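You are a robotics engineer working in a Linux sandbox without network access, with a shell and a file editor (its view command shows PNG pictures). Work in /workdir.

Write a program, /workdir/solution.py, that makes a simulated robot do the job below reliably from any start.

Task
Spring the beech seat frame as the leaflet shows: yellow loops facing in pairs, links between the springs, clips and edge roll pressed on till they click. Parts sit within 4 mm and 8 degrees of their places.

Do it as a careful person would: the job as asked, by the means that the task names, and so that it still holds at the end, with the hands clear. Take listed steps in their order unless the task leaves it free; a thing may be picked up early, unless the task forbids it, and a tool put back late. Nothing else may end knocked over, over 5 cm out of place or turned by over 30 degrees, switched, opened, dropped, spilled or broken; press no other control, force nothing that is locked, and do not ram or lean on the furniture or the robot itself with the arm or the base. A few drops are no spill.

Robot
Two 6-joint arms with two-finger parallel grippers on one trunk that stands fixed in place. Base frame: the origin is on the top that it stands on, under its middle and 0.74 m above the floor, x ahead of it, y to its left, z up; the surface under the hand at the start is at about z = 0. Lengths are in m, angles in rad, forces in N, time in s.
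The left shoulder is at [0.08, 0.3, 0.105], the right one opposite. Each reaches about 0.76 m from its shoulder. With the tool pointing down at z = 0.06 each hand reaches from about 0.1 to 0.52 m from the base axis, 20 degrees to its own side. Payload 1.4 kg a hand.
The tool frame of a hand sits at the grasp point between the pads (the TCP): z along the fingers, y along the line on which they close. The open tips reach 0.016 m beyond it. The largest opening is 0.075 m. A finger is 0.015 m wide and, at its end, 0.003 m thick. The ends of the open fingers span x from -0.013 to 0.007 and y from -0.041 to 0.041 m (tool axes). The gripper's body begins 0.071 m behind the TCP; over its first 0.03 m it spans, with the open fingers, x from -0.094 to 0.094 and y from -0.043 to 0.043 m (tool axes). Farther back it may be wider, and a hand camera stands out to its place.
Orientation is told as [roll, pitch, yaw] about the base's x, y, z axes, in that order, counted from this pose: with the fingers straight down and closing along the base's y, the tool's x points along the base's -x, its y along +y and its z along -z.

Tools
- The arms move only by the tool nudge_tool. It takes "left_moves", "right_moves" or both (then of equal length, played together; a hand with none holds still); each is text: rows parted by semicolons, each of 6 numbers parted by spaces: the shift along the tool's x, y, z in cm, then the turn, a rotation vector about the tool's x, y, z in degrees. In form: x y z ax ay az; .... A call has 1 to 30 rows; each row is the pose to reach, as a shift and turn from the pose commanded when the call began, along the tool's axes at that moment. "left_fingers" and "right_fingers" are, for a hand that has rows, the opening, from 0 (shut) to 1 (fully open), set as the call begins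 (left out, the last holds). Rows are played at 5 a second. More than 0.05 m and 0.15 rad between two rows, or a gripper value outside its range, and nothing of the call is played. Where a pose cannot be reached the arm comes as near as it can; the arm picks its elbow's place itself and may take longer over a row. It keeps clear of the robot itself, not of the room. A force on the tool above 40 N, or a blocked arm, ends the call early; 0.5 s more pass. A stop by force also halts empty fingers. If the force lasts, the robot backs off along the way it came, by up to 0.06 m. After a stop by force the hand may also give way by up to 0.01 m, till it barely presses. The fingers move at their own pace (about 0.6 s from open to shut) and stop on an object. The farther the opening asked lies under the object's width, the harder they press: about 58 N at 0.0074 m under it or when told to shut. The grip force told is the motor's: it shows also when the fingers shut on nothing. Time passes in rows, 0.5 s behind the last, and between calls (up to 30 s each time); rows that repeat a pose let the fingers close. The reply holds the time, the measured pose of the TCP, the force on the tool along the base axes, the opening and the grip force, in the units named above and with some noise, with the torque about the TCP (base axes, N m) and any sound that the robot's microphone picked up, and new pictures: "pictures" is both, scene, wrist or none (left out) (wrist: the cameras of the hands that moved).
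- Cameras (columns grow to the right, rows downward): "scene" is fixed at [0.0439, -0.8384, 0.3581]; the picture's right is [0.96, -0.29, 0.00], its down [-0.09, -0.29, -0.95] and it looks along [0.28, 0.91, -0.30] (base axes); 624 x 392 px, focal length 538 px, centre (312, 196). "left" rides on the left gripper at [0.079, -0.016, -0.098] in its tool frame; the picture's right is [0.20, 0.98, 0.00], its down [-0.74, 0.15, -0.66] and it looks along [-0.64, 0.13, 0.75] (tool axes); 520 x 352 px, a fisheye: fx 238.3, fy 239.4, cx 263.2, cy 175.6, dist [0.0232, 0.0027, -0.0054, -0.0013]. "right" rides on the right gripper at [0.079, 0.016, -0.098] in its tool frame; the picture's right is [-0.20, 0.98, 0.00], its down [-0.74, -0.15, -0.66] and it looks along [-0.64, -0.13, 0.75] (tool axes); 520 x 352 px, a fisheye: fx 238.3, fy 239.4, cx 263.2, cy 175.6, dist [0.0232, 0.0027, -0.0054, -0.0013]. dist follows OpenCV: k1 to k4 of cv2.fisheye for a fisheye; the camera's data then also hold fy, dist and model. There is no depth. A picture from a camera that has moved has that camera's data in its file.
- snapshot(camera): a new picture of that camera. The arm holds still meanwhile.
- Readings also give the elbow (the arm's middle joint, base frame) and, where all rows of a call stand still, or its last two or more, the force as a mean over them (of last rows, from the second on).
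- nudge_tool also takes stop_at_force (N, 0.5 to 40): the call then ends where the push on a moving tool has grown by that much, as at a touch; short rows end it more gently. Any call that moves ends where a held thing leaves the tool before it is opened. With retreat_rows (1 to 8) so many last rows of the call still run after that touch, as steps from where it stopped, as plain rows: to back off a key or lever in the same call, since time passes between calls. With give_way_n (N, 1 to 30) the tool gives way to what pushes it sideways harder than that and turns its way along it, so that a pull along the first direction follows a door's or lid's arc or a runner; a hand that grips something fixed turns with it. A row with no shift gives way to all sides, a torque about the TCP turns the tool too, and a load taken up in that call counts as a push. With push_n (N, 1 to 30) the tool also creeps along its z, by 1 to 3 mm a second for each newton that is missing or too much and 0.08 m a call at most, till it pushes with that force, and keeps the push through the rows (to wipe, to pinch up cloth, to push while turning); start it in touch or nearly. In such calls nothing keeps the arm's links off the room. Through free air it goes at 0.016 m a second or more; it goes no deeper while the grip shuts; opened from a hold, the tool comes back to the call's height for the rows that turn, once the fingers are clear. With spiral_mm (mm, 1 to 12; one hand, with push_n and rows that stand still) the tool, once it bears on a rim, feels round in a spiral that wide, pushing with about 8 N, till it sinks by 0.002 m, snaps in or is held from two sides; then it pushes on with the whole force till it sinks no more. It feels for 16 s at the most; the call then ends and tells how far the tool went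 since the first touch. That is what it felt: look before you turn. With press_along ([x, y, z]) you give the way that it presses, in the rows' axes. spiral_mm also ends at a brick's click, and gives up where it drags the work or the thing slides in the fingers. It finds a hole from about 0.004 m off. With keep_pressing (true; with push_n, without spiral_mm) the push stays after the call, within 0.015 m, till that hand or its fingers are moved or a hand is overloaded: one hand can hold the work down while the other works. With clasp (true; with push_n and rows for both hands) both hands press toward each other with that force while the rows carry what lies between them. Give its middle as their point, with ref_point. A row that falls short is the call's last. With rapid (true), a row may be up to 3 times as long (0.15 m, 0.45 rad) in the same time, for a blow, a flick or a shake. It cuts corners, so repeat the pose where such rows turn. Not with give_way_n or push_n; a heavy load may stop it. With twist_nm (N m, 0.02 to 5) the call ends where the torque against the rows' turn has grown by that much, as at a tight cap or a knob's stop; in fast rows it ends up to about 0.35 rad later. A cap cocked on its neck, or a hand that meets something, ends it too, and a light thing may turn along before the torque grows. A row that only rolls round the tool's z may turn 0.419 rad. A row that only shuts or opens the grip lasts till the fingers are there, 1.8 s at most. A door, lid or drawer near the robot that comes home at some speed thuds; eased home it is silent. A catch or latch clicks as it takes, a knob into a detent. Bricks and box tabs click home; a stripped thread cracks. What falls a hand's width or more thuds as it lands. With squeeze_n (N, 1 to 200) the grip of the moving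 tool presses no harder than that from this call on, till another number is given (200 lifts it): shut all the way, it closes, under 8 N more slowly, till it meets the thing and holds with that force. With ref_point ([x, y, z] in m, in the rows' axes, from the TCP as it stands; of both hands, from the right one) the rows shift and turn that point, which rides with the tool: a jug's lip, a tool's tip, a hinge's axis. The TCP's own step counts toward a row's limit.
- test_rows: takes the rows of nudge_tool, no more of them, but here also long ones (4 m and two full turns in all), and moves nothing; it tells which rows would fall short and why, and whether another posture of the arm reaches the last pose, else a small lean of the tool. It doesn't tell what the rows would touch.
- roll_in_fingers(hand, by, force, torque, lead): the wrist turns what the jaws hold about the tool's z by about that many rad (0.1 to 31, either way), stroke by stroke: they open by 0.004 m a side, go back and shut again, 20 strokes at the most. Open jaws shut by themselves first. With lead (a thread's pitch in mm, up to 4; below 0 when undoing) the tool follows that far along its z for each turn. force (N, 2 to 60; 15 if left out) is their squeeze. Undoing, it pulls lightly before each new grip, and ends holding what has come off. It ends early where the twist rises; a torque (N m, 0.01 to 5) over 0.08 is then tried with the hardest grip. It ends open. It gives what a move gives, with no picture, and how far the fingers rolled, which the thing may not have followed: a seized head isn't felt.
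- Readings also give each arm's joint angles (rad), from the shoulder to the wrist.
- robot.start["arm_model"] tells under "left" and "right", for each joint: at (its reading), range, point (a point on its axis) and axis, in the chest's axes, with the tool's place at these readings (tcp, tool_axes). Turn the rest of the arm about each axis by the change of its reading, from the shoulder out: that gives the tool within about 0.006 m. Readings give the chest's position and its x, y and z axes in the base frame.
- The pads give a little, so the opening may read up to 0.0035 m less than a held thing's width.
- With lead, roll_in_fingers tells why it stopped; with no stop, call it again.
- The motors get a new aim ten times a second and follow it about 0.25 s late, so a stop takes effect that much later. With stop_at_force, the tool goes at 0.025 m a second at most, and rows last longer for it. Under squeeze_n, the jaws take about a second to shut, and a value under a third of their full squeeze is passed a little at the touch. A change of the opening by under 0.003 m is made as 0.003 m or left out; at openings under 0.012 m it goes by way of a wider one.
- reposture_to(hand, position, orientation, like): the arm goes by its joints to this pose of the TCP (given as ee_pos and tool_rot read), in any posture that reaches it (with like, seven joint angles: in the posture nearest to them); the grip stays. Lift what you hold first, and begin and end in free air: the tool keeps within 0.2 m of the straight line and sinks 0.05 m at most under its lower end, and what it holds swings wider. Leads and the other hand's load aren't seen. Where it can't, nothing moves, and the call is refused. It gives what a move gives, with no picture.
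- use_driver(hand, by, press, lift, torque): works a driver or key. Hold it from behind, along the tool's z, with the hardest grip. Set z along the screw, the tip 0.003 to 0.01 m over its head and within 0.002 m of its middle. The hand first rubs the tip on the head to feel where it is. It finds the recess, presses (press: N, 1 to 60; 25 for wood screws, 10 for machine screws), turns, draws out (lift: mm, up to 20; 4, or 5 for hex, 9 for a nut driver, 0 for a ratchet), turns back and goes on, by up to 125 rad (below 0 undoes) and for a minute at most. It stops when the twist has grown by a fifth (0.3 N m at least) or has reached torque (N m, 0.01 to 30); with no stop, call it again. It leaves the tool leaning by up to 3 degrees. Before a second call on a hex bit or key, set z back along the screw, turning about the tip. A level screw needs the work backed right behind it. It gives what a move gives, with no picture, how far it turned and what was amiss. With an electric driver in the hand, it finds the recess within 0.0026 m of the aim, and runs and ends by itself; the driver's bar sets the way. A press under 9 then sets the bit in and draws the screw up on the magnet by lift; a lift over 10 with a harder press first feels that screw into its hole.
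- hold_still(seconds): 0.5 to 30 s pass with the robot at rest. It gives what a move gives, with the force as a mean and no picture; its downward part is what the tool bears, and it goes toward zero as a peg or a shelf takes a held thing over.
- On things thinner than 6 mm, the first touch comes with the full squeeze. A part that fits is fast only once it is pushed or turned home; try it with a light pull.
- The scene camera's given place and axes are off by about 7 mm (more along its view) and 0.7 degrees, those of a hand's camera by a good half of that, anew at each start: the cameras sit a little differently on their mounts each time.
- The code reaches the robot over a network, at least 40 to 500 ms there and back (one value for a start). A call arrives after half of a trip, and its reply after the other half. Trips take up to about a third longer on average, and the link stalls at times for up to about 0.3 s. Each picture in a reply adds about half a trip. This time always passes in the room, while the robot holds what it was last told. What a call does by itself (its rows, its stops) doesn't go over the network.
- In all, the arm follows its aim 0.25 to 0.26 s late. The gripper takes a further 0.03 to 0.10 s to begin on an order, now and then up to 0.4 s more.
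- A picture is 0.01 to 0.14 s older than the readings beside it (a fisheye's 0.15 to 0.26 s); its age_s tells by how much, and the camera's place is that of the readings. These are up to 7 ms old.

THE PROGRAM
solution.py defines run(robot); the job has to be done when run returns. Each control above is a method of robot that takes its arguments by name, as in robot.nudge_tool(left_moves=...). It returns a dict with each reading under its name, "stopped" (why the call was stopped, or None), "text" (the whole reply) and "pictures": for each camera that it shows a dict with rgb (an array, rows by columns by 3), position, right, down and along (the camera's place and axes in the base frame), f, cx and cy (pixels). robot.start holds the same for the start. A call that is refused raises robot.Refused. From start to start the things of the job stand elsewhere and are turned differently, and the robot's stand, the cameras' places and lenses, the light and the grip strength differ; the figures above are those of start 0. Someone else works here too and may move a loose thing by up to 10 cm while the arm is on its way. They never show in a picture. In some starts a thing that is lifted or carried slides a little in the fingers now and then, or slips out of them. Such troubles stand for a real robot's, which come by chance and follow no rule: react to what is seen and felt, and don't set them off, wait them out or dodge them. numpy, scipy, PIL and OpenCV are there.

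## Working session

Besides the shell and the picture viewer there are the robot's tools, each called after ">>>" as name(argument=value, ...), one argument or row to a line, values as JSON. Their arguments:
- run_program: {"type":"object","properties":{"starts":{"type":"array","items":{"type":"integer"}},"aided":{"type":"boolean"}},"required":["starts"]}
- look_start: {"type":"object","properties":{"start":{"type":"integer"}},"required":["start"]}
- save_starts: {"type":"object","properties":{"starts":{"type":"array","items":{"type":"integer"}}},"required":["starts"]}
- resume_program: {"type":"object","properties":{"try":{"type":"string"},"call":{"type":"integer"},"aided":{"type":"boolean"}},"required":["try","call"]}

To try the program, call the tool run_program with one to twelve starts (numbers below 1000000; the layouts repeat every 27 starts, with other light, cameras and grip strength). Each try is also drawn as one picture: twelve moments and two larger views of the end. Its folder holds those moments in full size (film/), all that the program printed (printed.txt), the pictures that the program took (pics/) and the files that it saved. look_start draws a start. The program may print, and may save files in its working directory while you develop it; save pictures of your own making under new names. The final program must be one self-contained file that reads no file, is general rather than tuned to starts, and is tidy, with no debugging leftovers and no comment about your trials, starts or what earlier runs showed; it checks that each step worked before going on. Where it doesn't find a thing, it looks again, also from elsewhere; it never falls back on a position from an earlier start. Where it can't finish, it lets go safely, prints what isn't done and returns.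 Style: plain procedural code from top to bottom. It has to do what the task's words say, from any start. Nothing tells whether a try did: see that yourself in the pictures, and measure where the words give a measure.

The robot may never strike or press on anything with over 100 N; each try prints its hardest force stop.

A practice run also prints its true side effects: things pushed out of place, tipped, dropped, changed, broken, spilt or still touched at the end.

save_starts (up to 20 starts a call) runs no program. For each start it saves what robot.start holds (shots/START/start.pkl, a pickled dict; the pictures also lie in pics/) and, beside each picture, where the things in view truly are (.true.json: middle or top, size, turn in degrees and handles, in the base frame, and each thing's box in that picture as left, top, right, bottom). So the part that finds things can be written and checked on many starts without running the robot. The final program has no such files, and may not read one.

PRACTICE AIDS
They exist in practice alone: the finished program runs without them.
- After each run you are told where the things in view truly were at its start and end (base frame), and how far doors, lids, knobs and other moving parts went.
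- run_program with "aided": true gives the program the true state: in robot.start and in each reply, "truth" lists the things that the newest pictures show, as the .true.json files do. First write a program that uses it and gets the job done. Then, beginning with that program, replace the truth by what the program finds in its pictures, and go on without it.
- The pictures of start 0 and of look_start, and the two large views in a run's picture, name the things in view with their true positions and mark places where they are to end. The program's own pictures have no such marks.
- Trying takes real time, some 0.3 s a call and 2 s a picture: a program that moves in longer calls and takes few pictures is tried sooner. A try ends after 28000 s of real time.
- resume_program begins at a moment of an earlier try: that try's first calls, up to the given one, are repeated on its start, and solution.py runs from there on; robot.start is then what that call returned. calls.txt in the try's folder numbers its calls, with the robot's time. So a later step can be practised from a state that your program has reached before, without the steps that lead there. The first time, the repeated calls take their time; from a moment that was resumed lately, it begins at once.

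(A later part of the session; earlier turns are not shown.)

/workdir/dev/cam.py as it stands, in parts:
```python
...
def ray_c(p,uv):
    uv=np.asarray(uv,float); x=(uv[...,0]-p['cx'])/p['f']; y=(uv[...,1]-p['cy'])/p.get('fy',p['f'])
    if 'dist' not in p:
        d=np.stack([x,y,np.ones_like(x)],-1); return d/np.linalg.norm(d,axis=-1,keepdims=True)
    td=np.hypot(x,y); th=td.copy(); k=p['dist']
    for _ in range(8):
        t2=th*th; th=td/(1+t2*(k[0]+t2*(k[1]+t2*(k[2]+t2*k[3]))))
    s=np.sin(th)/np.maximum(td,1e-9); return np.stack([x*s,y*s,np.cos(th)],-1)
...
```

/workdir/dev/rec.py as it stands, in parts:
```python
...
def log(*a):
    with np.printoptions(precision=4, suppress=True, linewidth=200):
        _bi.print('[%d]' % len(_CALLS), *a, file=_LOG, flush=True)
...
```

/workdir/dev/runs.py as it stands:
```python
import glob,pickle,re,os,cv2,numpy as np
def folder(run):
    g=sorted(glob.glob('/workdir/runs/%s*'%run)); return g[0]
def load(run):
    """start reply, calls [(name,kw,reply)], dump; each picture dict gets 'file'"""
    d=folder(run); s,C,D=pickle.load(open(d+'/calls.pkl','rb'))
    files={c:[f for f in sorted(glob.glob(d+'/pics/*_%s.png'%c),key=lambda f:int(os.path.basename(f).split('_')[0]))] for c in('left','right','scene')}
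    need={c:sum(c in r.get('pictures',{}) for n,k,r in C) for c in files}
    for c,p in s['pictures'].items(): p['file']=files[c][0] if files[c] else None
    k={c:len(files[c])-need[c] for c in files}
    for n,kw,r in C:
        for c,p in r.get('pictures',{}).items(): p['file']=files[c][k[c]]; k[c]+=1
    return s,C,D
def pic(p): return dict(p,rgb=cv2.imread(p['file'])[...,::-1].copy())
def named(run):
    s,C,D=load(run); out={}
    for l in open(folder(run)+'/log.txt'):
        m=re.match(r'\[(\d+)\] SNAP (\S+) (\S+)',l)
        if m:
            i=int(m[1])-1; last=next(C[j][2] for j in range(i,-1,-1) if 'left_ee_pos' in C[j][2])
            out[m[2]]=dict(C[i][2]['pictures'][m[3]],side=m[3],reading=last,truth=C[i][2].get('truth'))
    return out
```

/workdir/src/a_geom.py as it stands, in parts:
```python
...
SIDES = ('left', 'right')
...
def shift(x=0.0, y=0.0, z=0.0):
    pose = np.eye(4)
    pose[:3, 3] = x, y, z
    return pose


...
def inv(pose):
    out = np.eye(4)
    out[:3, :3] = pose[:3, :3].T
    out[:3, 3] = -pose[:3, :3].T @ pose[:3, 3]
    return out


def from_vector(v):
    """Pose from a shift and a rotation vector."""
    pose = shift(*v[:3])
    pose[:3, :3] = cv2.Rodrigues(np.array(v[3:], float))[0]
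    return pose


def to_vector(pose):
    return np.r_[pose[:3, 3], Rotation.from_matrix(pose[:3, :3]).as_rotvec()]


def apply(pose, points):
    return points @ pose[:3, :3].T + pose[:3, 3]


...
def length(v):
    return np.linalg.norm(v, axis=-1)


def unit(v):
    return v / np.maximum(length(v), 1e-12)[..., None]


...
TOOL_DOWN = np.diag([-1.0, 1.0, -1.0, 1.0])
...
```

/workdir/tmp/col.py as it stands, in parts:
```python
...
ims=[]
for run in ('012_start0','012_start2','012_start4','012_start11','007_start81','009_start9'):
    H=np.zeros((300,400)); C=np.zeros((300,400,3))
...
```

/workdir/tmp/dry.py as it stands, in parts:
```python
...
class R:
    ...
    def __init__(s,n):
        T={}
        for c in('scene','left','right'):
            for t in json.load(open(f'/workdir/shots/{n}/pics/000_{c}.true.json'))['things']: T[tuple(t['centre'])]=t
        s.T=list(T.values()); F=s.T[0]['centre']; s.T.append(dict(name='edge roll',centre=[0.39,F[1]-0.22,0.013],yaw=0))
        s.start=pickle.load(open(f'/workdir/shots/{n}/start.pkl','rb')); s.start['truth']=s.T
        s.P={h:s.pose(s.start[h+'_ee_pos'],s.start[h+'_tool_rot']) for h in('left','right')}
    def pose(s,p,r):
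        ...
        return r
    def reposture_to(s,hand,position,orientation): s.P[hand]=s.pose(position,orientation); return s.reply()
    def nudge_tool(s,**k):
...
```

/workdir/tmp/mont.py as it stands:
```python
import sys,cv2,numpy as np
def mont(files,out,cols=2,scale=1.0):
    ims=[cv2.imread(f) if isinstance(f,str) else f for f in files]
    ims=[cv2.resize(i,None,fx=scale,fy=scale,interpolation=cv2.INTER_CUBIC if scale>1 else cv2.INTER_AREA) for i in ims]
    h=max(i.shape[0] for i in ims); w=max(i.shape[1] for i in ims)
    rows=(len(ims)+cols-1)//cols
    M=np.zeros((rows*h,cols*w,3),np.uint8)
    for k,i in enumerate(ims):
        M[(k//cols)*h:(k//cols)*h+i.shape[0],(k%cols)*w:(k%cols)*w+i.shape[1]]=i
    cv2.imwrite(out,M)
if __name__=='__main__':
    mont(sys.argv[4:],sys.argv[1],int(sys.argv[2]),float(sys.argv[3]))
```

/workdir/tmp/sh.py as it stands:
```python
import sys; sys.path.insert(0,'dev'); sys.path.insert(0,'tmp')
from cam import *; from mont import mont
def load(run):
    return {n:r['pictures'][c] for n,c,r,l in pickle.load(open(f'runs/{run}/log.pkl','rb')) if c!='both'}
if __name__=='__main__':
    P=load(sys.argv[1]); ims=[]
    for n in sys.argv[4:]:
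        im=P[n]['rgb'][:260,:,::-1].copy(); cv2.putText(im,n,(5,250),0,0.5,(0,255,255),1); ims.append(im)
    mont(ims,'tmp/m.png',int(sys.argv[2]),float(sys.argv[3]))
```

View /workdir/tmp/m.png

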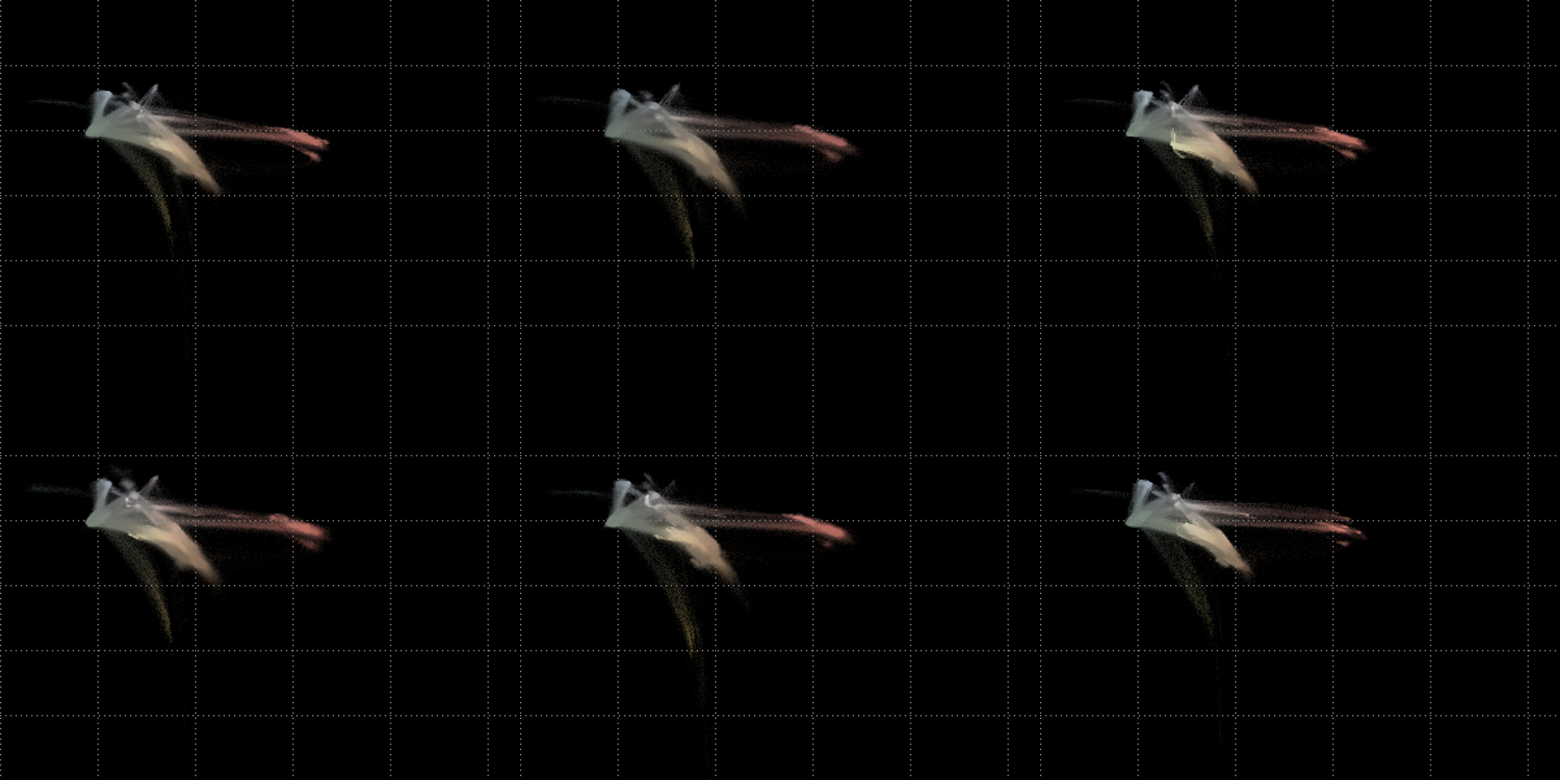

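```bash
cd /workdir && python3 - <<'EOF'
import sys; sys.path.insert(0,'dev'); sys.path.insert(0,'tmp')
from sh import *
P=load('012_start4'); ims=[]
for n in ('r_fing4','r_fing3'):
    im=P[n]['rgb'][110:352,90:450,::-1].astype(np.float32)/255
    im=cv2.resize((im**0.55*255).astype(np.uint8),None,fx=2.5,fy=2.5,interpolation=cv2.INTER_CUBIC)
    for u in range(100,450,50): cv2.putText(im,str(u),(int((u-90)*2.5),12),0,0.4,(0,255,255),1); im[:20,int((u-90+.5)*2.5)]=(0,255,255)
    for v in range(125,352,25): cv2.putText(im,str(v),(0,int((v-110)*2.5)),0,0.4,(0,255,255),1); im[int((v-110+.5)*2.5),:20]=(0,255,255)
    ims.append(im)
mont(ims,'tmp/m.png',2,1)
EOF
```

```text
(no output)
```

View /workdir/tmp/m.png

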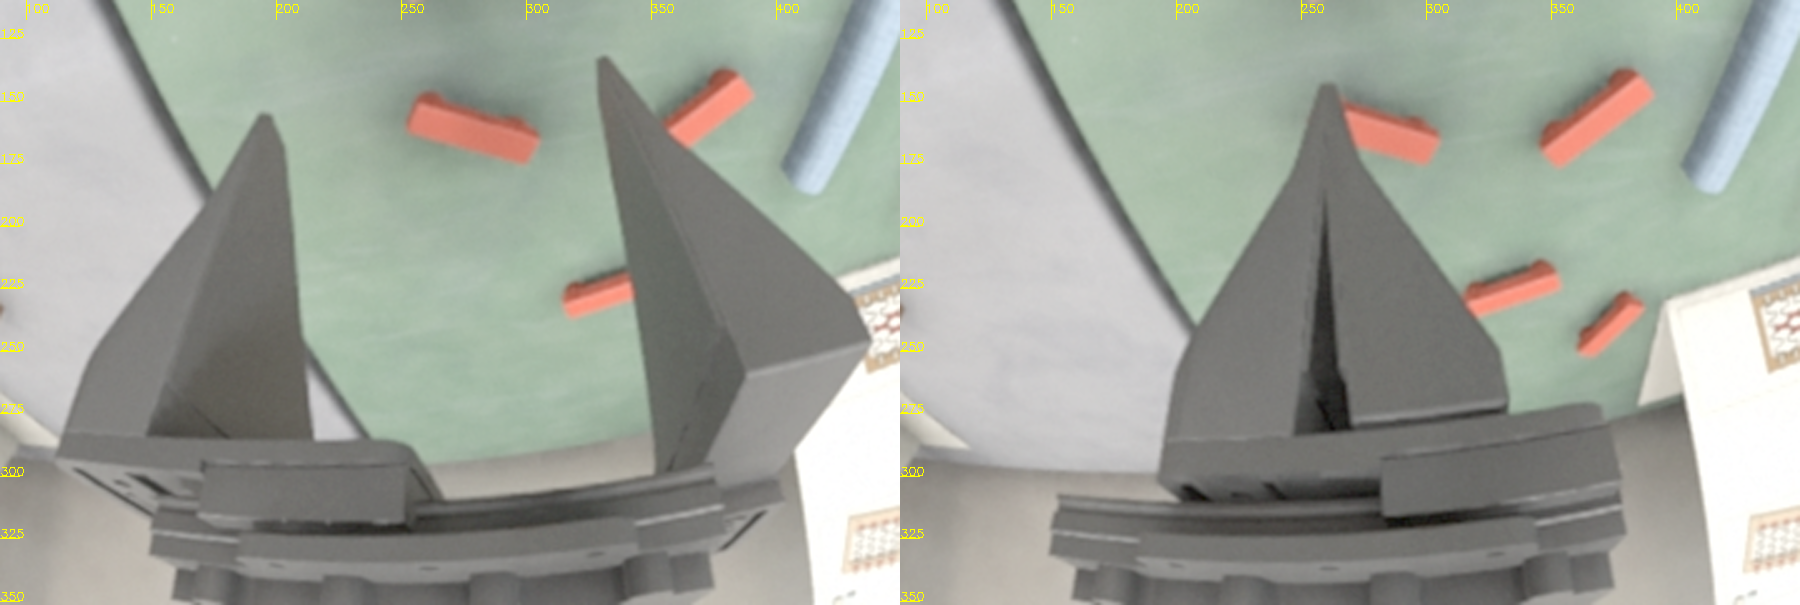

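```bash
cd /workdir && cat > src/c_sight.py <<'EOF'


# ---------------------------------------------------------------- pictures

def ramp(value, low, high):
    return np.clip((value - low) / (high - low), 0, 1)


def colour_classes(rgb):
    """How much each pixel is of each material, judged against the green of the table."""
    logs = np.log(cv2.GaussianBlur(rgb, (0, 0), 0.7) + 4)
    hue = np.dstack([logs[..., 0] - logs[..., 1], logs[..., 2] - logs[..., 1], logs[..., 1]])
    green = np.array([-0.19, -0.17, 4.7])
    for spread in (0.13, 0.08, 0.06):
        alike = (length(hue[..., :2] - green[:2]) < spread) & (hue[..., 2] > 3.6)
        if alike.sum() > 500:
            green = np.median(hue[alike], axis=0)
    red, blue, light = np.moveaxis(hue - green, -1, 0).astype(np.float32)
    lit = ramp(light, -1.5, -1.1)
    warm = ramp(red - blue, 0.15, 0.4)
    table = ramp(np.hypot(red, blue), 0.2, 0.08) * lit
    yellow = ramp(blue + 1.2 * red, 0.2, 0.0) * ramp(red, 0.05, 0.2) * ramp(light, -0.3, 0.0)
    scarlet = ramp(red + 0.5 * blue, 0.45, 0.75)
    sky = ramp(blue - red, 0.03, 0.18) * ramp(blue, 0.08, 0.2) * lit
    dark = ramp(light, -0.05, -0.5)
    return dict(table=table, yellow=yellow, red=scarlet, blue=sky, dark=dark,
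                wood=warm * (1 - scarlet) * (1 - yellow) * lit,
                white=(1 - warm) * (1 - table) * (1 - sky) * ramp(light, -0.6, -0.2),
                wire=np.maximum(yellow, dark * (1 - scarlet)),
                hole=ramp(light, 0.2, -0.5))


def camera_pose(picture):
    pose = shift(*picture['position'])
    u, _, vt = np.linalg.svd(np.array([picture['right'], picture['down'], picture['along']]).T)
    pose[:3, :3] = u @ vt
    return pose


def make_view(picture, camera):
    rgb = picture['rgb'].astype(np.float32)
    return dict(camera=camera, rgb=rgb, colours=colour_classes(rgb), dist=np.array(picture['dist']),
                focal=np.array([picture['f'], picture['fy']]), centre=np.array([picture['cx'], picture['cy']]))


def project(view, points):
    local = (points - view['camera'][:3, 3]) @ view['camera'][:3, :3]
    radius = np.maximum(np.hypot(local[..., 0], local[..., 1]), 1e-9)
    angle = np.arctan2(radius, local[..., 2])
    square = np.minimum(angle, 1.25) ** 2
    bent = angle * (1 + square * np.polyval(view['dist'][::-1], square))
    return local[..., :2] * (bent / radius)[..., None] * view['focal'] + view['centre']


def sample(image, pixels):
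    pixels = pixels.astype(np.float32)
    return cv2.remap(image, pixels[..., 0], pixels[..., 1], cv2.INTER_LINEAR)


# ---------------------------------------------------------------- outlines

def rim(view, corners, spacing=2.5):
    """Points along the silhouette of a convex piece, and their tangents."""
    rays = unit(corners - view['camera'][:3, 3])
    ahead = unit(rays.mean(0))
    across = unit(np.cross(view['camera'][:3, 1], ahead))
    plane = np.c_[rays @ across, rays @ np.cross(ahead, across)] / np.maximum(rays @ ahead, 0.01)[:, None]
    order = cv2.convexHull(plane.astype(np.float32), returnPoints=False)[:, 0]
    order = np.r_[order, order[0]]
    arc = np.r_[0, np.cumsum(length(np.diff(rays[order], axis=0)))]
    count = max(8, int(arc[-1] * view['focal'][0] / spacing))
    stops = (np.arange(count) + 0.5) * arc[-1] / count
    leg = np.searchsorted(arc, stops) - 1
    tangents = corners[order[leg + 1]] - corners[order[leg]]
    share = (stops - arc[leg]) / (arc[leg + 1] - arc[leg])
    return corners[order[leg]] + tangents * share[:, None], unit(tangents)


def wire_rims(view, line):
    """Both silhouette edges of a bent wire."""
    tangents = unit(np.gradient(line, axis=0))
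    aside = WIRE * unit(np.cross(tangents, line - view['camera'][:3, 3]))
    return np.r_[line + aside, line - aside], np.r_[tangents, -tangents]


def paint(mask, view, shape, pose):
    """Mark the pixels that a shape covers."""
    for corners in shape.get('pieces', ()):
        loop = project(view, rim(view, apply(pose, corners), 2.0)[0])
        cv2.fillPoly(mask, [np.round(loop * 16).astype(np.int32)], 1, shift=4)
    if 'line' in shape:
        line = apply(pose, shape['line'])
        thick = int(2 * WIRE * view['focal'][0] / length(line - view['camera'][:3, 3]).min() + 1)
        cv2.polylines(mask, [np.round(project(view, line) * 16).astype(np.int32)], False, 1, min(thick, 30), shift=4)
    return mask


def blank(view):
    return np.zeros(view['rgb'].shape[:2], np.uint8)


def clear_pixels(view, covers=()):
    """Where neither the lens's rim, the hand, nor one of the given things is in the way."""
    mask = view['blind'].copy()
    for shape, pose in covers:
        paint(mask, view, shape, pose)
    return 1 - cv2.dilate(mask, np.ones((5, 5), np.uint8))


def edge_model(view, shape, pose, clear, with_holes):
    """Visible edge points of a shape: place, pixel, outward normal and material."""
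    groups = []
    if 'line' in shape:
        groups.append((wire_rims(view, apply(pose, shape['line'])), 'wire'))
    groups += [(rim(view, apply(pose, corners)), shape['colour']) for corners in shape.get('pieces', ())]
    if with_holes:
        groups += [(rim(view, apply(pose, ring), 1.5), 'hole') for ring in shape.get('holes', ())]
    points = np.concatenate([edge[0] for edge, _ in groups])
    tangents = np.concatenate([edge[1] for edge, _ in groups])
    colours = np.concatenate([[colour] * len(edge[0]) for edge, colour in groups])
    pixels = project(view, points)
    along = unit(project(view, points + 1e-5 * tangents) - pixels)
    normals = np.c_[along[:, 1], -along[:, 0]]
    keep = sample(clear.astype(np.float32), pixels[None])[0] > 0.9
    if len(shape.get('pieces', ())) > 1:
        own = paint(blank(view), view, shape, pose).astype(np.float32)
        keep &= (sample(own, (pixels + 1.7 * normals)[None])[0] < 0.3) | (colours == 'hole')
    return points[keep], pixels[keep], normals[keep], colours[keep]


def find_edges(view, pixels, normals, colours, reach, clear):
    """Offset along each normal to where the material ends, and how plain that edge is."""
    steps = np.arange(-reach - 2, reach + 2.1, 0.5)
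    probes = pixels[:, None] + normals[:, None] * steps[:, None]
    profile = sample(view['rgb'], probes)
    material = np.zeros(probes.shape[:2], np.float32)
    for colour in set(colours):
        material[colours == colour] = sample(view['colours'][colour], probes[colours == colour])
    slope = length(profile[:, 5:-3] - profile[:, 3:-5])
    drop = np.clip(material[:, :-8] - material[:, 8:], 0, 1) * sample(clear.astype(np.float32), probes)[:, 4:-4]
    steps = steps[4:-4]
    peaks = (slope[:, 1:-1] >= slope[:, :-2]) & (slope[:, 1:-1] >= slope[:, 2:])
    plain = (np.minimum(slope / 15, 1) * drop)[:, 1:-1] * peaks
    best = np.argmax(plain * np.sqrt(slope[:, 1:-1]) / (1 + (steps[1:-1] / reach) ** 2), axis=1)
    rows = np.arange(len(best))
    before, at, after = (slope[rows, best + k] for k in range(3))
    offset = steps[best + 1] + 0.25 * np.clip((after - before) / np.maximum(2 * at - before - after, 1e-3), -1, 1)
    return offset, ramp(plain[rows, best], 0.12, 0.4)


def fit(views, shape, guess, spread, covers=(), reaches=(9, 6, 4, 3, 2, 2), about=None):
    """Refine a pose on the shape's edges.

    spread holds the guess's uncertainty (three shifts, three turns) in the axes of the pose 'about'.
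    Returns the pose, the share of the expected edges that were seen, and their number.
    """
    about = guess if about is None else about
    local, spread = inv(about) @ guess, np.array(spread)
    clears = [clear_pixels(view, covers) for view in views]
    nudges = [from_vector(1e-5 * row) for row in np.eye(6)]
    change, share, seen = np.zeros(6), 0.0, 0
    for reach in reaches:
        base = about @ from_vector(change)
        slopes, offsets, weights = [], [], []
        for view, clear in zip(views, clears):
            points, pixels, normals, colours = edge_model(view, shape, base @ local, clear, reach <= 4)
            if len(points) < 3:
                continue
            offset, weight = find_edges(view, pixels, normals, colours, reach, clear)
            moved = np.array([project(view, apply(base @ nudge @ inv(base), points)) for nudge in nudges])
            slopes.append(np.einsum('knd,nd->nk', moved - pixels, normals) / 1e-5 * spread)
            offsets.append(offset)
            weights.append(weight)
        if not slopes:
            return guess, 0.0, 0
        slopes, offsets, weights = (np.concatenate(x) for x in (slopes, offsets, weights))
        step = np.zeros(6)
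        for scale in np.geomspace(reach / 1.5, reach / 5, 4):
            weight = weights / (1 + ((offsets - slopes @ step) / scale) ** 2) / max(1.0, reach / 3) ** 2
            step = np.linalg.solve(slopes.T * weight @ slopes + np.eye(6), slopes.T * weight @ offsets - change / spread)
        change = to_vector(from_vector(change) @ from_vector(step * spread))
        seen = np.sum((np.abs(offsets - slopes @ step) < 1.0) & (weights > 0.3))
        share = seen / len(offsets)
    return about @ from_vector(change) @ local, share, seen
EOF
cat > src/b_shapes.py <<'EOF'


# ---------------------------------------------------------------- shapes (m)

WIRE = 0.002
FRAME_TOP, POCKET_FLOOR, BOARD_TOP = 0.032, 0.0275, 0.020
POCKETS = (-0.093, -0.031, 0.031, 0.093)
SPRING_END, PEG_X, PEG_Y = 0.11025, 0.110, -0.146


def box(x0, x1, y0, y1, z0, z1):
    return np.array([(x, y, z) for x in (x0, x1) for y in (y0, y1) for z in (z0, z1)])


def ring(x, y, z, radius):
    angles = np.arange(20) * np.pi / 10
    return np.c_[x + radius * np.cos(angles), y + radius * np.sin(angles), np.full(20, z)]


def rounded_box(x, y, z0, z1, radius):
    ball = np.concatenate([ring(0, 0, radius * np.sin(a), radius * np.cos(a))[::2] for a in np.linspace(-1.5, 1.5, 7)])
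    core = box(radius - x, x - radius, radius - y, y - radius, z0 + radius, z1 - radius)
    return (core[:, None] + ball).reshape(-1, 3)


def frame_shape():
    """Origin on the table in the middle of the opening, x along the pocket rails, the pegs at -y."""
    pieces = [box(s * 0.132, s * 0.160, -0.160, 0.140, 0, FRAME_TOP) for s in (-1, 1)]
    lands = np.r_[-0.16, np.add.outer(POCKETS, (-0.0235, 0.0235)).ravel(), 0.16].reshape(-1, 2)
    holes = []
    for s, outer in ((-1, 0.160), (1, 0.140)):
        pieces += [box(-0.16, 0.16, s * 0.09, s * outer, 0, POCKET_FLOOR),
                   box(-0.16, 0.16, s * 0.1138, s * outer, 0, FRAME_TOP)]
        pieces += [box(x0, x1, s * 0.09, s * 0.115, 0.02, FRAME_TOP) for x0, x1 in lands]
        holes += [ring(x, s * (SPRING_END + y), z, 0.0032)
                  for x in POCKETS for y, z in ((-0.01, POCKET_FLOOR), (0.01, FRAME_TOP))]
    pieces += [np.r_[ring(x, PEG_Y, FRAME_TOP, 0.004), ring(x, PEG_Y, 0.043, 0.004)] for x in (-PEG_X, PEG_X)]
    return dict(colour='wood', pieces=pieces, holes=holes)


def spring_shape():
    """Origin under its middle, y along it, the yellow loop at +x."""
    pitch, radius, arm = 0.0245, 0.01225, 0.0074
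    angles = np.linspace(-np.pi / 2, np.pi / 2, 14)
    line = [(-0.018, -SPRING_END)]
    for loop in range(-4, 5):
        side = 1 - 2 * (loop % 2)
        line += [(side * (arm + radius * np.cos(a)), loop * pitch + radius * np.sin(a)) for a in angles]
    line = np.array(line + [(-0.018, SPRING_END)])
    arc = np.r_[0, np.cumsum(length(np.diff(line, axis=0)))]
    x, y = (np.interp(np.linspace(0, arc[-1], 200), arc, column) for column in line.T)
    z = np.interp(np.abs(y), (0.03675, 0.06125, 0.08575), (0.0187, 0.0116, WIRE))
    return dict(colour='wire', line=np.c_[x, y, z])


def clip_shape():
    """Origin in the middle of its underside, x along it."""
    pins = [np.r_[ring(x, 0, 0.001, 0.0027), ring(x, 0, -0.011, 0.0027), ring(x, 0, -0.014, 0.0012)] for x in (-0.01, 0.01)]
    return dict(colour='white', pieces=[rounded_box(0.016, 0.008, 0, 0.012, 0.0015)] + pins)


def link_shape():
    """Origin under its middle, x along it."""
    feet = [np.r_[ring(x, 0, 0.012, 0.009), ring(x, 0, 0.005, 0.009), ring(x, 0, 0, 0.005)] for x in (-0.023, 0.023)]
    return dict(colour='red', pieces=[rounded_box(0.032, 0.009, 0.011, 0.019, 0.0015)] + feet)


def roll_shape():
    """Origin in the middle of its underside, x along it."""
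    profile = [(y, 0) for y in (-0.013, 0.013)] + [(0.013 * np.cos(a), 0.012 + 0.013 * np.sin(a)) for a in np.linspace(0, np.pi, 13)]
    return dict(colour='blue', pieces=[np.array([(x, y, z) for x in (-0.155, 0.155) for y, z in profile])])


FINGER = np.array([(0.016, -0.003, 0.003, 0, 0.002), (-0.008, -0.009, 0.009, 0, 0.006),
                   (-0.052, -0.024, 0.024, 0.001, 0.022), (-0.066, -0.028, 0.028, 0.002, 0.022)])


def finger_shape(width, sections=FINGER):
    """Both fingers in the tool's axes; a section is z, its span in x and its span outward in y."""
    slices = [[np.array([(x, side * (width / 2 + y), z) for x in (x0, x1) for y in (y0, y1)])
               for z, x0, x1, y0, y1 in sections] for side in (-1, 1)]
    return dict(colour='dark', pieces=[np.r_[a, b] for finger in slices for a, b in zip(finger, finger[1:])])


FRAME, SPRING, CLIP, LINK, ROLL = frame_shape(), spring_shape(), clip_shape(), link_shape(), roll_shape()
EOF
cat > dev/env.py <<'EOF'
import sys,glob,pickle,os,time
sys.path.insert(0,'/workdir/dev'); sys.path.insert(0,'/workdir/tmp')
for _f in sorted(glob.glob('/workdir/src/*.py')): exec(compile(open(_f).read(),_f,'exec'))
from mont import mont
import runs
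np.set_printoptions(precision=2,suppress=True,linewidth=200)
def read_pose(r,side):
    pose=shift(*r[side+'_ee_pos']); pose[:3,:3]=Rotation.from_euler('xyz',r[side+'_tool_rot']).as_matrix(); return pose@TOOL_DOWN
def old(run):
    out={}
    for n,c,r,l in pickle.load(open(f'/workdir/runs/{run}/log.pkl','rb')):
        if c!='both': out[n]=dict(r['pictures'][c],side=c,reading=l,truth=r.get('truth'))
    return out
def draw(view,items,crop=(0,0,520,352),s=2,edges=True,gamma=1):
    im=(view['rgb'][crop[1]:crop[3],crop[0]:crop[2],::-1]/255)**gamma*255
    im=cv2.resize(im.astype(np.uint8),None,fx=s,fy=s,interpolation=cv2.INTER_CUBIC)
    for it in items:
        shape,pose=it[:2]; clear=clear_pixels(view,it[2] if len(it)>2 else ())
        P,px,n,c=edge_model(view,shape,pose,clear,True)
        if len(P)<3: continue
        o,w=find_edges(view,px,n,c,2,clear)
        for p,oo,ww in zip(px,o,w):
            u,v=np.round((p-crop[:2]+.5)*s-.5).astype(int)
            col=(0,255,0) if ww>0.3 and abs(oo)<0.5 else (0,255,255) if ww>0.3 and abs(oo)<1 else (255,0,255) if ww>0.3 else (0,0,255)
            if 0<=u<im.shape[1]-1 and 0<=v<im.shape[0]-1: im[v:v+1+(s>1.4),u:u+1+(s>1.4)]=col
    return im
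EOF
cat > tmp/f1.py <<'EOF'
exec(open('/workdir/dev/env.py').read())
P=old('012_start4'); ims=[]
for n in ('r_fing4','r_fing3','l_fing4','l_fing1'):
    p=P[n]; s=p['side']; T=read_pose(p['reading'],s); M=inv(T)@camera_pose(p); print(n,M[:3,3]*1e3,to_vector(M)[3:]*1e3,p['reading'][s+'_grip_width'])
    v=make_view(p,M); v['blind']=blank(v); v['blind'][262:]=1
    F=finger_shape(p['reading'][s+'_grip_width'])
    X,sh,k=fit([v],F,np.eye(4),[.004]*3+[.007]*3); print(to_vector(X)*1e3,sh,k)
    ims.append(draw(v,[(F,X)],(100,110,450,300),2.4,gamma=0.6))
mont(ims,'tmp/m.png',2,1)
EOF
python3 tmp/f1.py
```

```text
r_fing4 [ 77.65  16.38 -97.82] [-517.01 -633.55 1689.21] 0.0749
[-0.22 -1.72 -2.31 -6.5   1.43  3.29] 0.10714285714285714 24
r_fing3 [ 77.56  16.3  -97.82] [-516.96 -633.44 1689.43] 0.0
[-2.94 -0.92 -5.34  0.17  1.24  0.34] 0.1111111111111111 12
l_fing4 [ 79.13 -16.14 -98.01] [-601.63 -489.44 1304.3 ] 0.0745
[-3.72  1.89  0.82  7.62  1.33 -2.54] 0.21495327102803738 46
l_fing1 [ 79.   -16.2  -98.01] [-602.23 -489.16 1302.69] 0.03
[-6.43  0.47  7.38 -8.1   0.2   9.03] 0.3872340425531915 91
```

View /workdir/tmp/m.png

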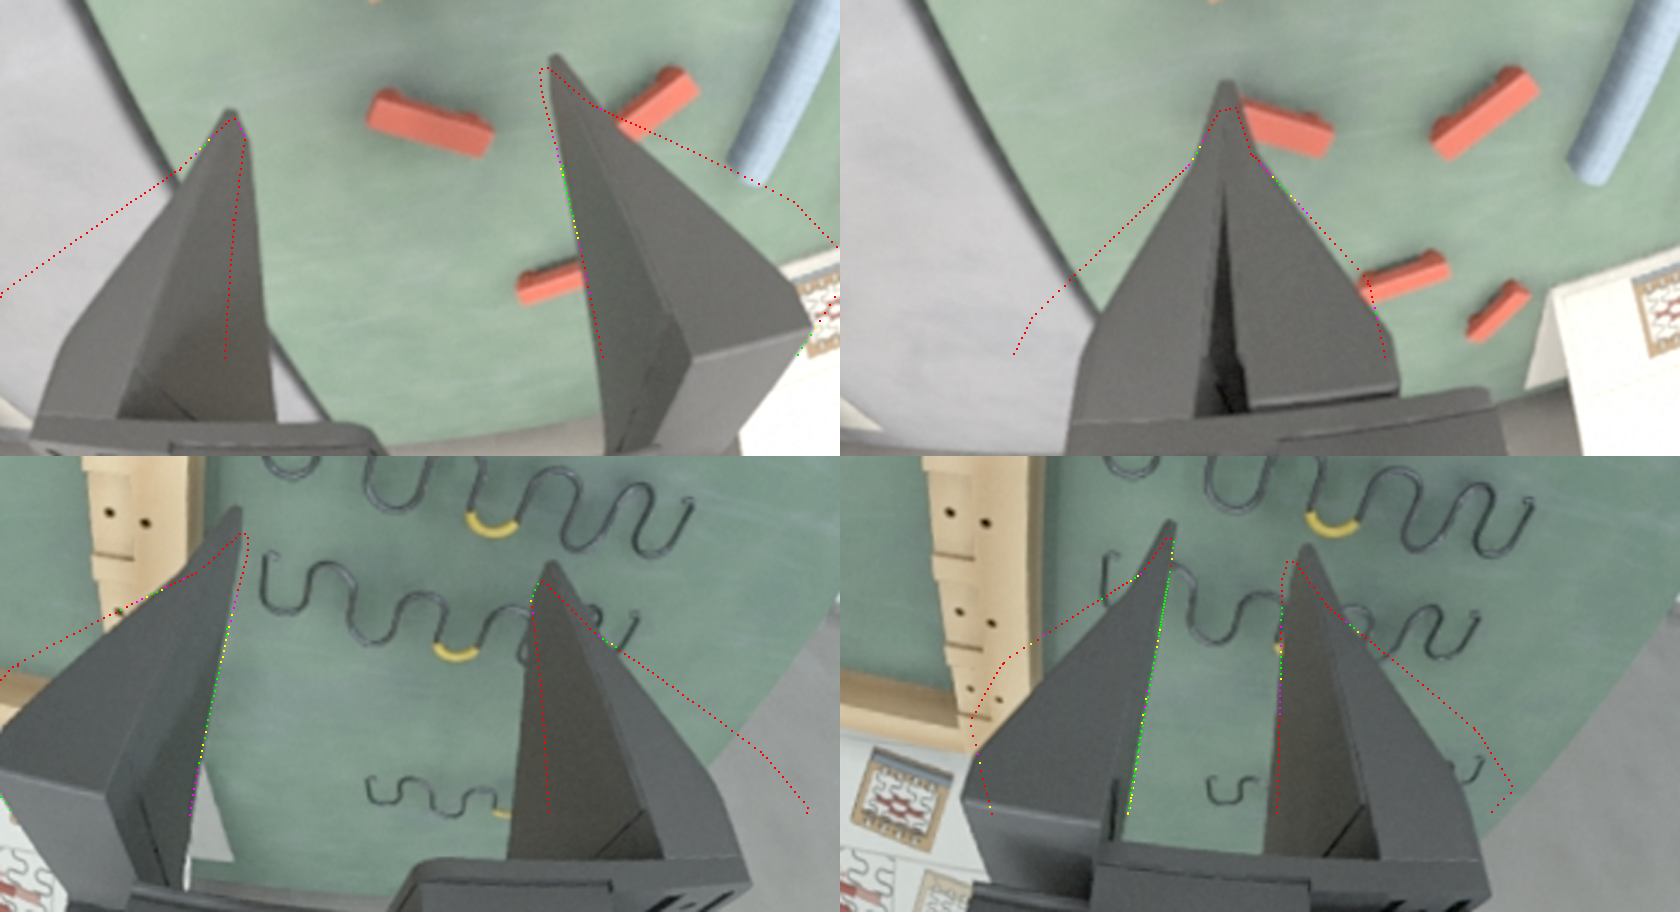

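```bash
cd /workdir && cat > tmp/f2.py <<'EOF'
exec(open('/workdir/dev/env.py').read())
import cam
P=old('012_start4'); p=P['r_fing4']; T=read_pose(p['reading'],'right'); M=inv(T)@camera_pose(p)
def tri(a,b,s):
    A=np.zeros((3,3)); B=np.zeros(3)
    for uv,o in ((a,0.03745*s),(b,0)):
        uv=np.array(uv)/2.5+(90,110)-0.3
        d=M[:3,:3]@cam.ray_c(p,uv); N=np.eye(3)-np.outer(d,d); A+=N; B+=N@(M[:3,3]-[0,o,0])
    return np.linalg.solve(A,B)*1e3
for n,a,b,s in (('tip+',(603,57),(430,85),1),('A+',(858,300),(600,355),1),('B+',(870,340),(608,402),1),('C+',(748,373),(455,420),1),('tip-',(265,115),(425,85),-1),('A-',(90,365),(278,370),-1),('B-',(62,440),(265,440),-1),('C-',(147,437),(393,435),-1),('rack',(410,443),(700,405),-1)):
    print(n,tri(a,b,s))
for s in range(0,30,3):
    st=pickle.load(open(f'shots/{s}/start.pkl','rb')); print(*[to_vector(inv(read_pose(st,h))@camera_pose(st['pictures'][h]))*1e3 for h in SIDES])
EOF
python3 tmp/f2.py
```

```text
tip+ [8.63 1.37 8.83]
A+ [  9.35  23.93 -59.7 ]
B+ [  7.45  24.04 -65.38]
C+ [  8.57   4.83 -65.89]
tip- [8.47 0.24 9.36]
A- [  6.11 -22.22 -54.04]
B- [  8.74 -20.63 -68.29]
C- [  8.84  -3.03 -67.48]
rack [  5.65  35.84 -67.45]
[  78.74  -16.85  -98.18 -597.78 -489.23 1303.46] [  78.44   17.45  -97.99 -513.51 -633.78 1689.81]
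[  78.48  -16.96  -98.04 -598.72 -487.5  1306.55] [  79.48   16.88  -98.04 -515.57 -630.97 1693.32]
[  78.12  -15.43  -98.38 -597.1  -488.38 1305.43] [  79.01   14.83  -97.97 -514.64 -632.5  1690.46]
[  78.36  -16.06  -98.08 -598.48 -489.1  1305.07] [  79.21   15.47  -98.1  -514.29 -633.42 1690.12]
[  79.04  -16.32  -98.03 -599.36 -487.52 1305.31] [  77.56   16.71  -98.17 -516.14 -632.13 1692.43]
[  78.44  -16.25  -98.14 -600.79 -486.61 1301.93] [  77.55   15.24  -96.78 -516.31 -632.33 1688.67]
[  78.76  -16.    -98.41 -599.22 -486.41 1305.39] [  77.48   15.58  -98.11 -514.26 -630.91 1690.39]
[  77.79  -15.88  -98.1  -596.62 -488.68 1303.96] [  79.64   15.69  -98.03 -512.49 -634.33 1690.09]
[  78.22  -16.43  -97.88 -599.69 -487.44 1304.74] [  79.44   15.97  -98.06 -515.22 -630.91 1691.1 ]
[  79.42  -15.92  -97.98 -601.85 -488.04 1303.61] [  77.45   16.58  -98.06 -516.14 -632.03 1689.24]
```

```bash
cd /workdir && cat > tmp/f3.py <<'EOF'
exec(open('/workdir/dev/env.py').read())
from scipy.spatial import cKDTree
from scipy.optimize import least_squares
S=np.array([(0.010,0.002,0.008,0,0.002),(-0.010,-0.008,0.008,0,0.006),(-0.058,-0.035,0.008,0.002,0.023),(-0.067,-0.04,0.008,0.002,0.023)])
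cams=[]
for run in ('012_start0','012_start2','012_start4','012_start11'):
    P=old(run)
    for h in 'lr':
        L=[]
        for i in (0,1,2,3,4):
            p=P[h+'_fing%d'%i]; s=p['side']; v=make_view(p,inv(read_pose(p['reading'],s))@camera_pose(p)); v['blind']=blank(v); v['blind'][268:]=1; v['w']=p['reading'][s+'_grip_width']; L.append(v)
        cams.append(dict(views=L,X=np.eye(4)))
def meas(v,X,S,reach):
    cl=clear_pixels(v); P,px,n,c=edge_model(v,finger_shape(v['w'],S),X,cl,False); o,w=find_edges(v,px,n,c,reach,cl); return (px+n*o[:,None])[w>0.4]
def res(v,X,S,E):
    if 'cl' not in v: v['cl']=np.ones((352,520),np.uint8)
    P,px,n,c=edge_model(v,finger_shape(v['w'],S),X,v['cl'],False); i=cKDTree(px).query(E)[1]; return ((E-px[i])*n[i]).sum(1)
for it,reach in enumerate((9,7,5,4,3,2,2)):
    for c in cams: c['E']=[meas(v,c['X'],S,reach) for v in c['views']]
    f=lambda S,c,X: np.concatenate([res(v,X,S,E) for v,E in zip(c['views'],c['E'])])
    n=20+6*len(cams); H=np.zeros((n,n)); g=np.zeros(n); R=[]
    for k,c in enumerate(cams):
        r=f(S,c,c['X']); J=np.zeros((len(r),n)); R.append(r)
        for j in range(20): d=np.zeros(20); d[j]=2e-4; J[:,j]=(f(S+d.reshape(4,5),c,c['X'])-r)/2e-4
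        for j in range(6): d=np.zeros(6); d[j]=2e-4 if j<3 else 2e-3; J[:,20+6*k+j]=(f(S,c,c['X']@from_vector(d))-r)/d[j]
        w=1/(1+(r/(reach/4))**2)*0.3; H+=J.T*w@J; g-=J.T*w@r
        sl=slice(20+6*k,26+6*k); pr=1/np.array([.0023]*3+[.005]*3)**2; H[sl,sl]+=np.diag(pr); g[sl]-=pr*to_vector(c['X'])
    H[:20,:20]+=np.eye(20)/0.002**2
    d=np.linalg.solve(H,g); S=S+d[:20].reshape(4,5)
    for k,c in enumerate(cams): c['X']=c['X']@from_vector(d[20+6*k:26+6*k])
    print(it,np.median(np.abs(np.concatenate(R))))
print(S*1e3)
for c in cams: print(to_vector(c['X'])*1e3)
pickle.dump(S,open('tmp/S.pkl','wb'))
ims=[draw(cams[k]['views'][i],[(finger_shape(cams[k]['views'][i]['w'],S),cams[k]['X'])],(100,110,450,300),2.4,gamma=0.6) for k,i in((5,4),(5,2),(4,4),(0,3))]
mont(ims,'tmp/m.png',2,1)
EOF
time python3 tmp/f3.py
```

```text
0 2.833512544631941
1 1.5408017188310612
2 1.0661612525582587
3 0.9347346499562186
4 0.7492781877517898
5 0.567974649369722
6 0.5390910729765862
[[ 11.52  -4.08   9.34  -0.24   2.83]
 [ -7.86 -12.3    8.85  -0.44   5.02]
 [-57.86 -38.46   9.48   3.11  24.27]
 [-66.05 -41.2    7.23   2.67  23.5 ]]
[-2.14  0.75  0.58 -6.28 -1.2  -6.2 ]
[-2.09 -1.55  2.08 -0.02  2.04  4.18]
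[-3.28 -1.39  4.18 -2.95 -0.51 -2.73]
[1.09 0.19 0.37 4.36 1.31 1.32]
[-0.49  0.24  1.65 -5.86 -1.3  -7.53]
[-1.63  0.28 -0.45  0.92  0.58  6.02]
[-4.65 -2.88  3.88 -2.25  1.6  -2.79]
[-1.14  1.71  4.85  4.28 -1.37  2.67]
real	0m21.551s
user	0m26.631s
sys	0m0.650s
```

View /workdir/tmp/m.png

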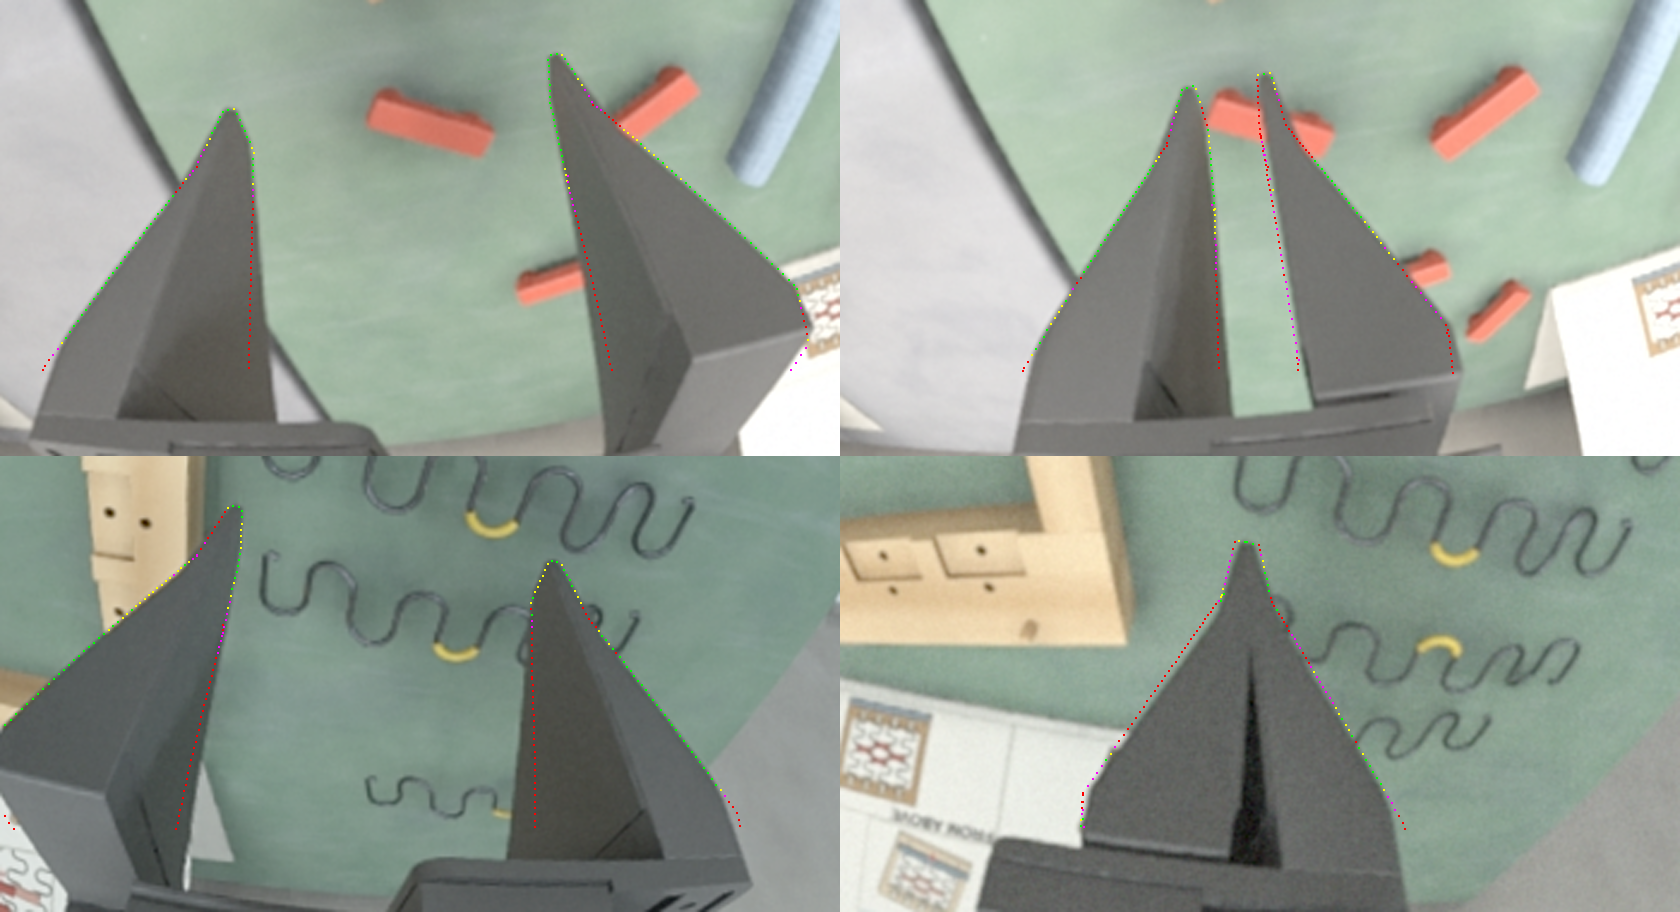

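```bash
cd /workdir && python3 - <<'EOF'
s=open('src/b_shapes.py').read()
a=s.index('FINGER = np'); b=s.index('FRAME, SPRING')
s=s[:a]+'''FINGER = 1e-3 * np.array([(15, 7, 0, 2, 0, 0), (-7, 7, 0, 5, -10, 0), (-56, 7, 3, 24, -40, 0), (-66, 7, 3, 24, -42, 0)])


def finger_shape(width, sections=FINGER):
    """Both fingers in the tool's axes, from their three-cornered sections."""
    slices = [[np.array([(x, side * (width / 2 + y), z) for x, y in ((front, inner), (front, outer), (back, heel))])
               for z, front, inner, outer, back, heel in sections] for side in (-1, 1)]
    return dict(colour='dark', pieces=[np.r_[a, b] for finger in slices for a, b in zip(finger, finger[1:])])


'''+s[b:]
open('src/b_shapes.py','w').write(s)
s=open('tmp/f3.py').read()
s=s.replace("S=np.array([(0.010,0.002,0.008,0,0.002),(-0.010,-0.008,0.008,0,0.006),(-0.058,-0.035,0.008,0.002,0.023),(-0.067,-0.04,0.008,0.002,0.023)])","S=FINGER.copy()")
s=s.replace('20','24').replace('(4,5)','(4,6)').replace('26+6','30+6').replace('352,524','352,520').replace("(9,7,5,4,3,2,2)","(12,12,9,9,7,7,5,5,4,4,3,3,2,2,2,2)").replace("(r/(reach/4))","(r/(reach/3))")
s=s.replace("cams.append(dict(views=L,X=np.eye(4)))","cams.append(dict(views=L,X=np.eye(4)))")
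open('tmp/f3.py','w').write(s)
EOF
time python3 tmp/f3.py
```

```text
0 2.7042071223258835
1 1.1937982365488924
2 0.9072109162807338
3 0.7973695993423258
4 0.7156495302915447
5 0.6498096138238825
6 0.592308573424813
7 0.5566375367343389
8 0.5271242205053556
9 0.5045083039440335
10 0.4779293574392848
11 0.46209963783620145
12 0.4121644583366724
13 0.39309724792837053
14 0.3799833655357364
15 0.3575191646814534
[[ 13.73   9.86   0.09   3.56  -1.15  -0.01]
 [ -4.88  10.26   0.15   4.23 -17.09   0.16]
 [-54.64  10.81   3.66  23.7  -55.02   2.28]
 [-62.9    9.09   3.47  25.44 -58.62  23.25]]
[-3.84  1.02 -0.18 -5.8  -3.39  1.  ]
[-4.39 -2.04  3.    2.73  3.22  2.36]
[-5.83 -0.93  5.44 -7.46  1.34  0.79]
[-0.17 -0.02 -1.21  4.5   1.06 -3.98]
[-2.1   0.55  1.21 -2.91 -0.18  1.22]
[-2.8   0.12 -2.    1.18  3.59  4.29]
[-6.19 -3.07  3.1   3.03  4.08  3.17]
[-3.08  1.46  5.19  8.49  0.2   3.6 ]
real	0m51.128s
user	1m3.634s
sys	0m0.597s
```

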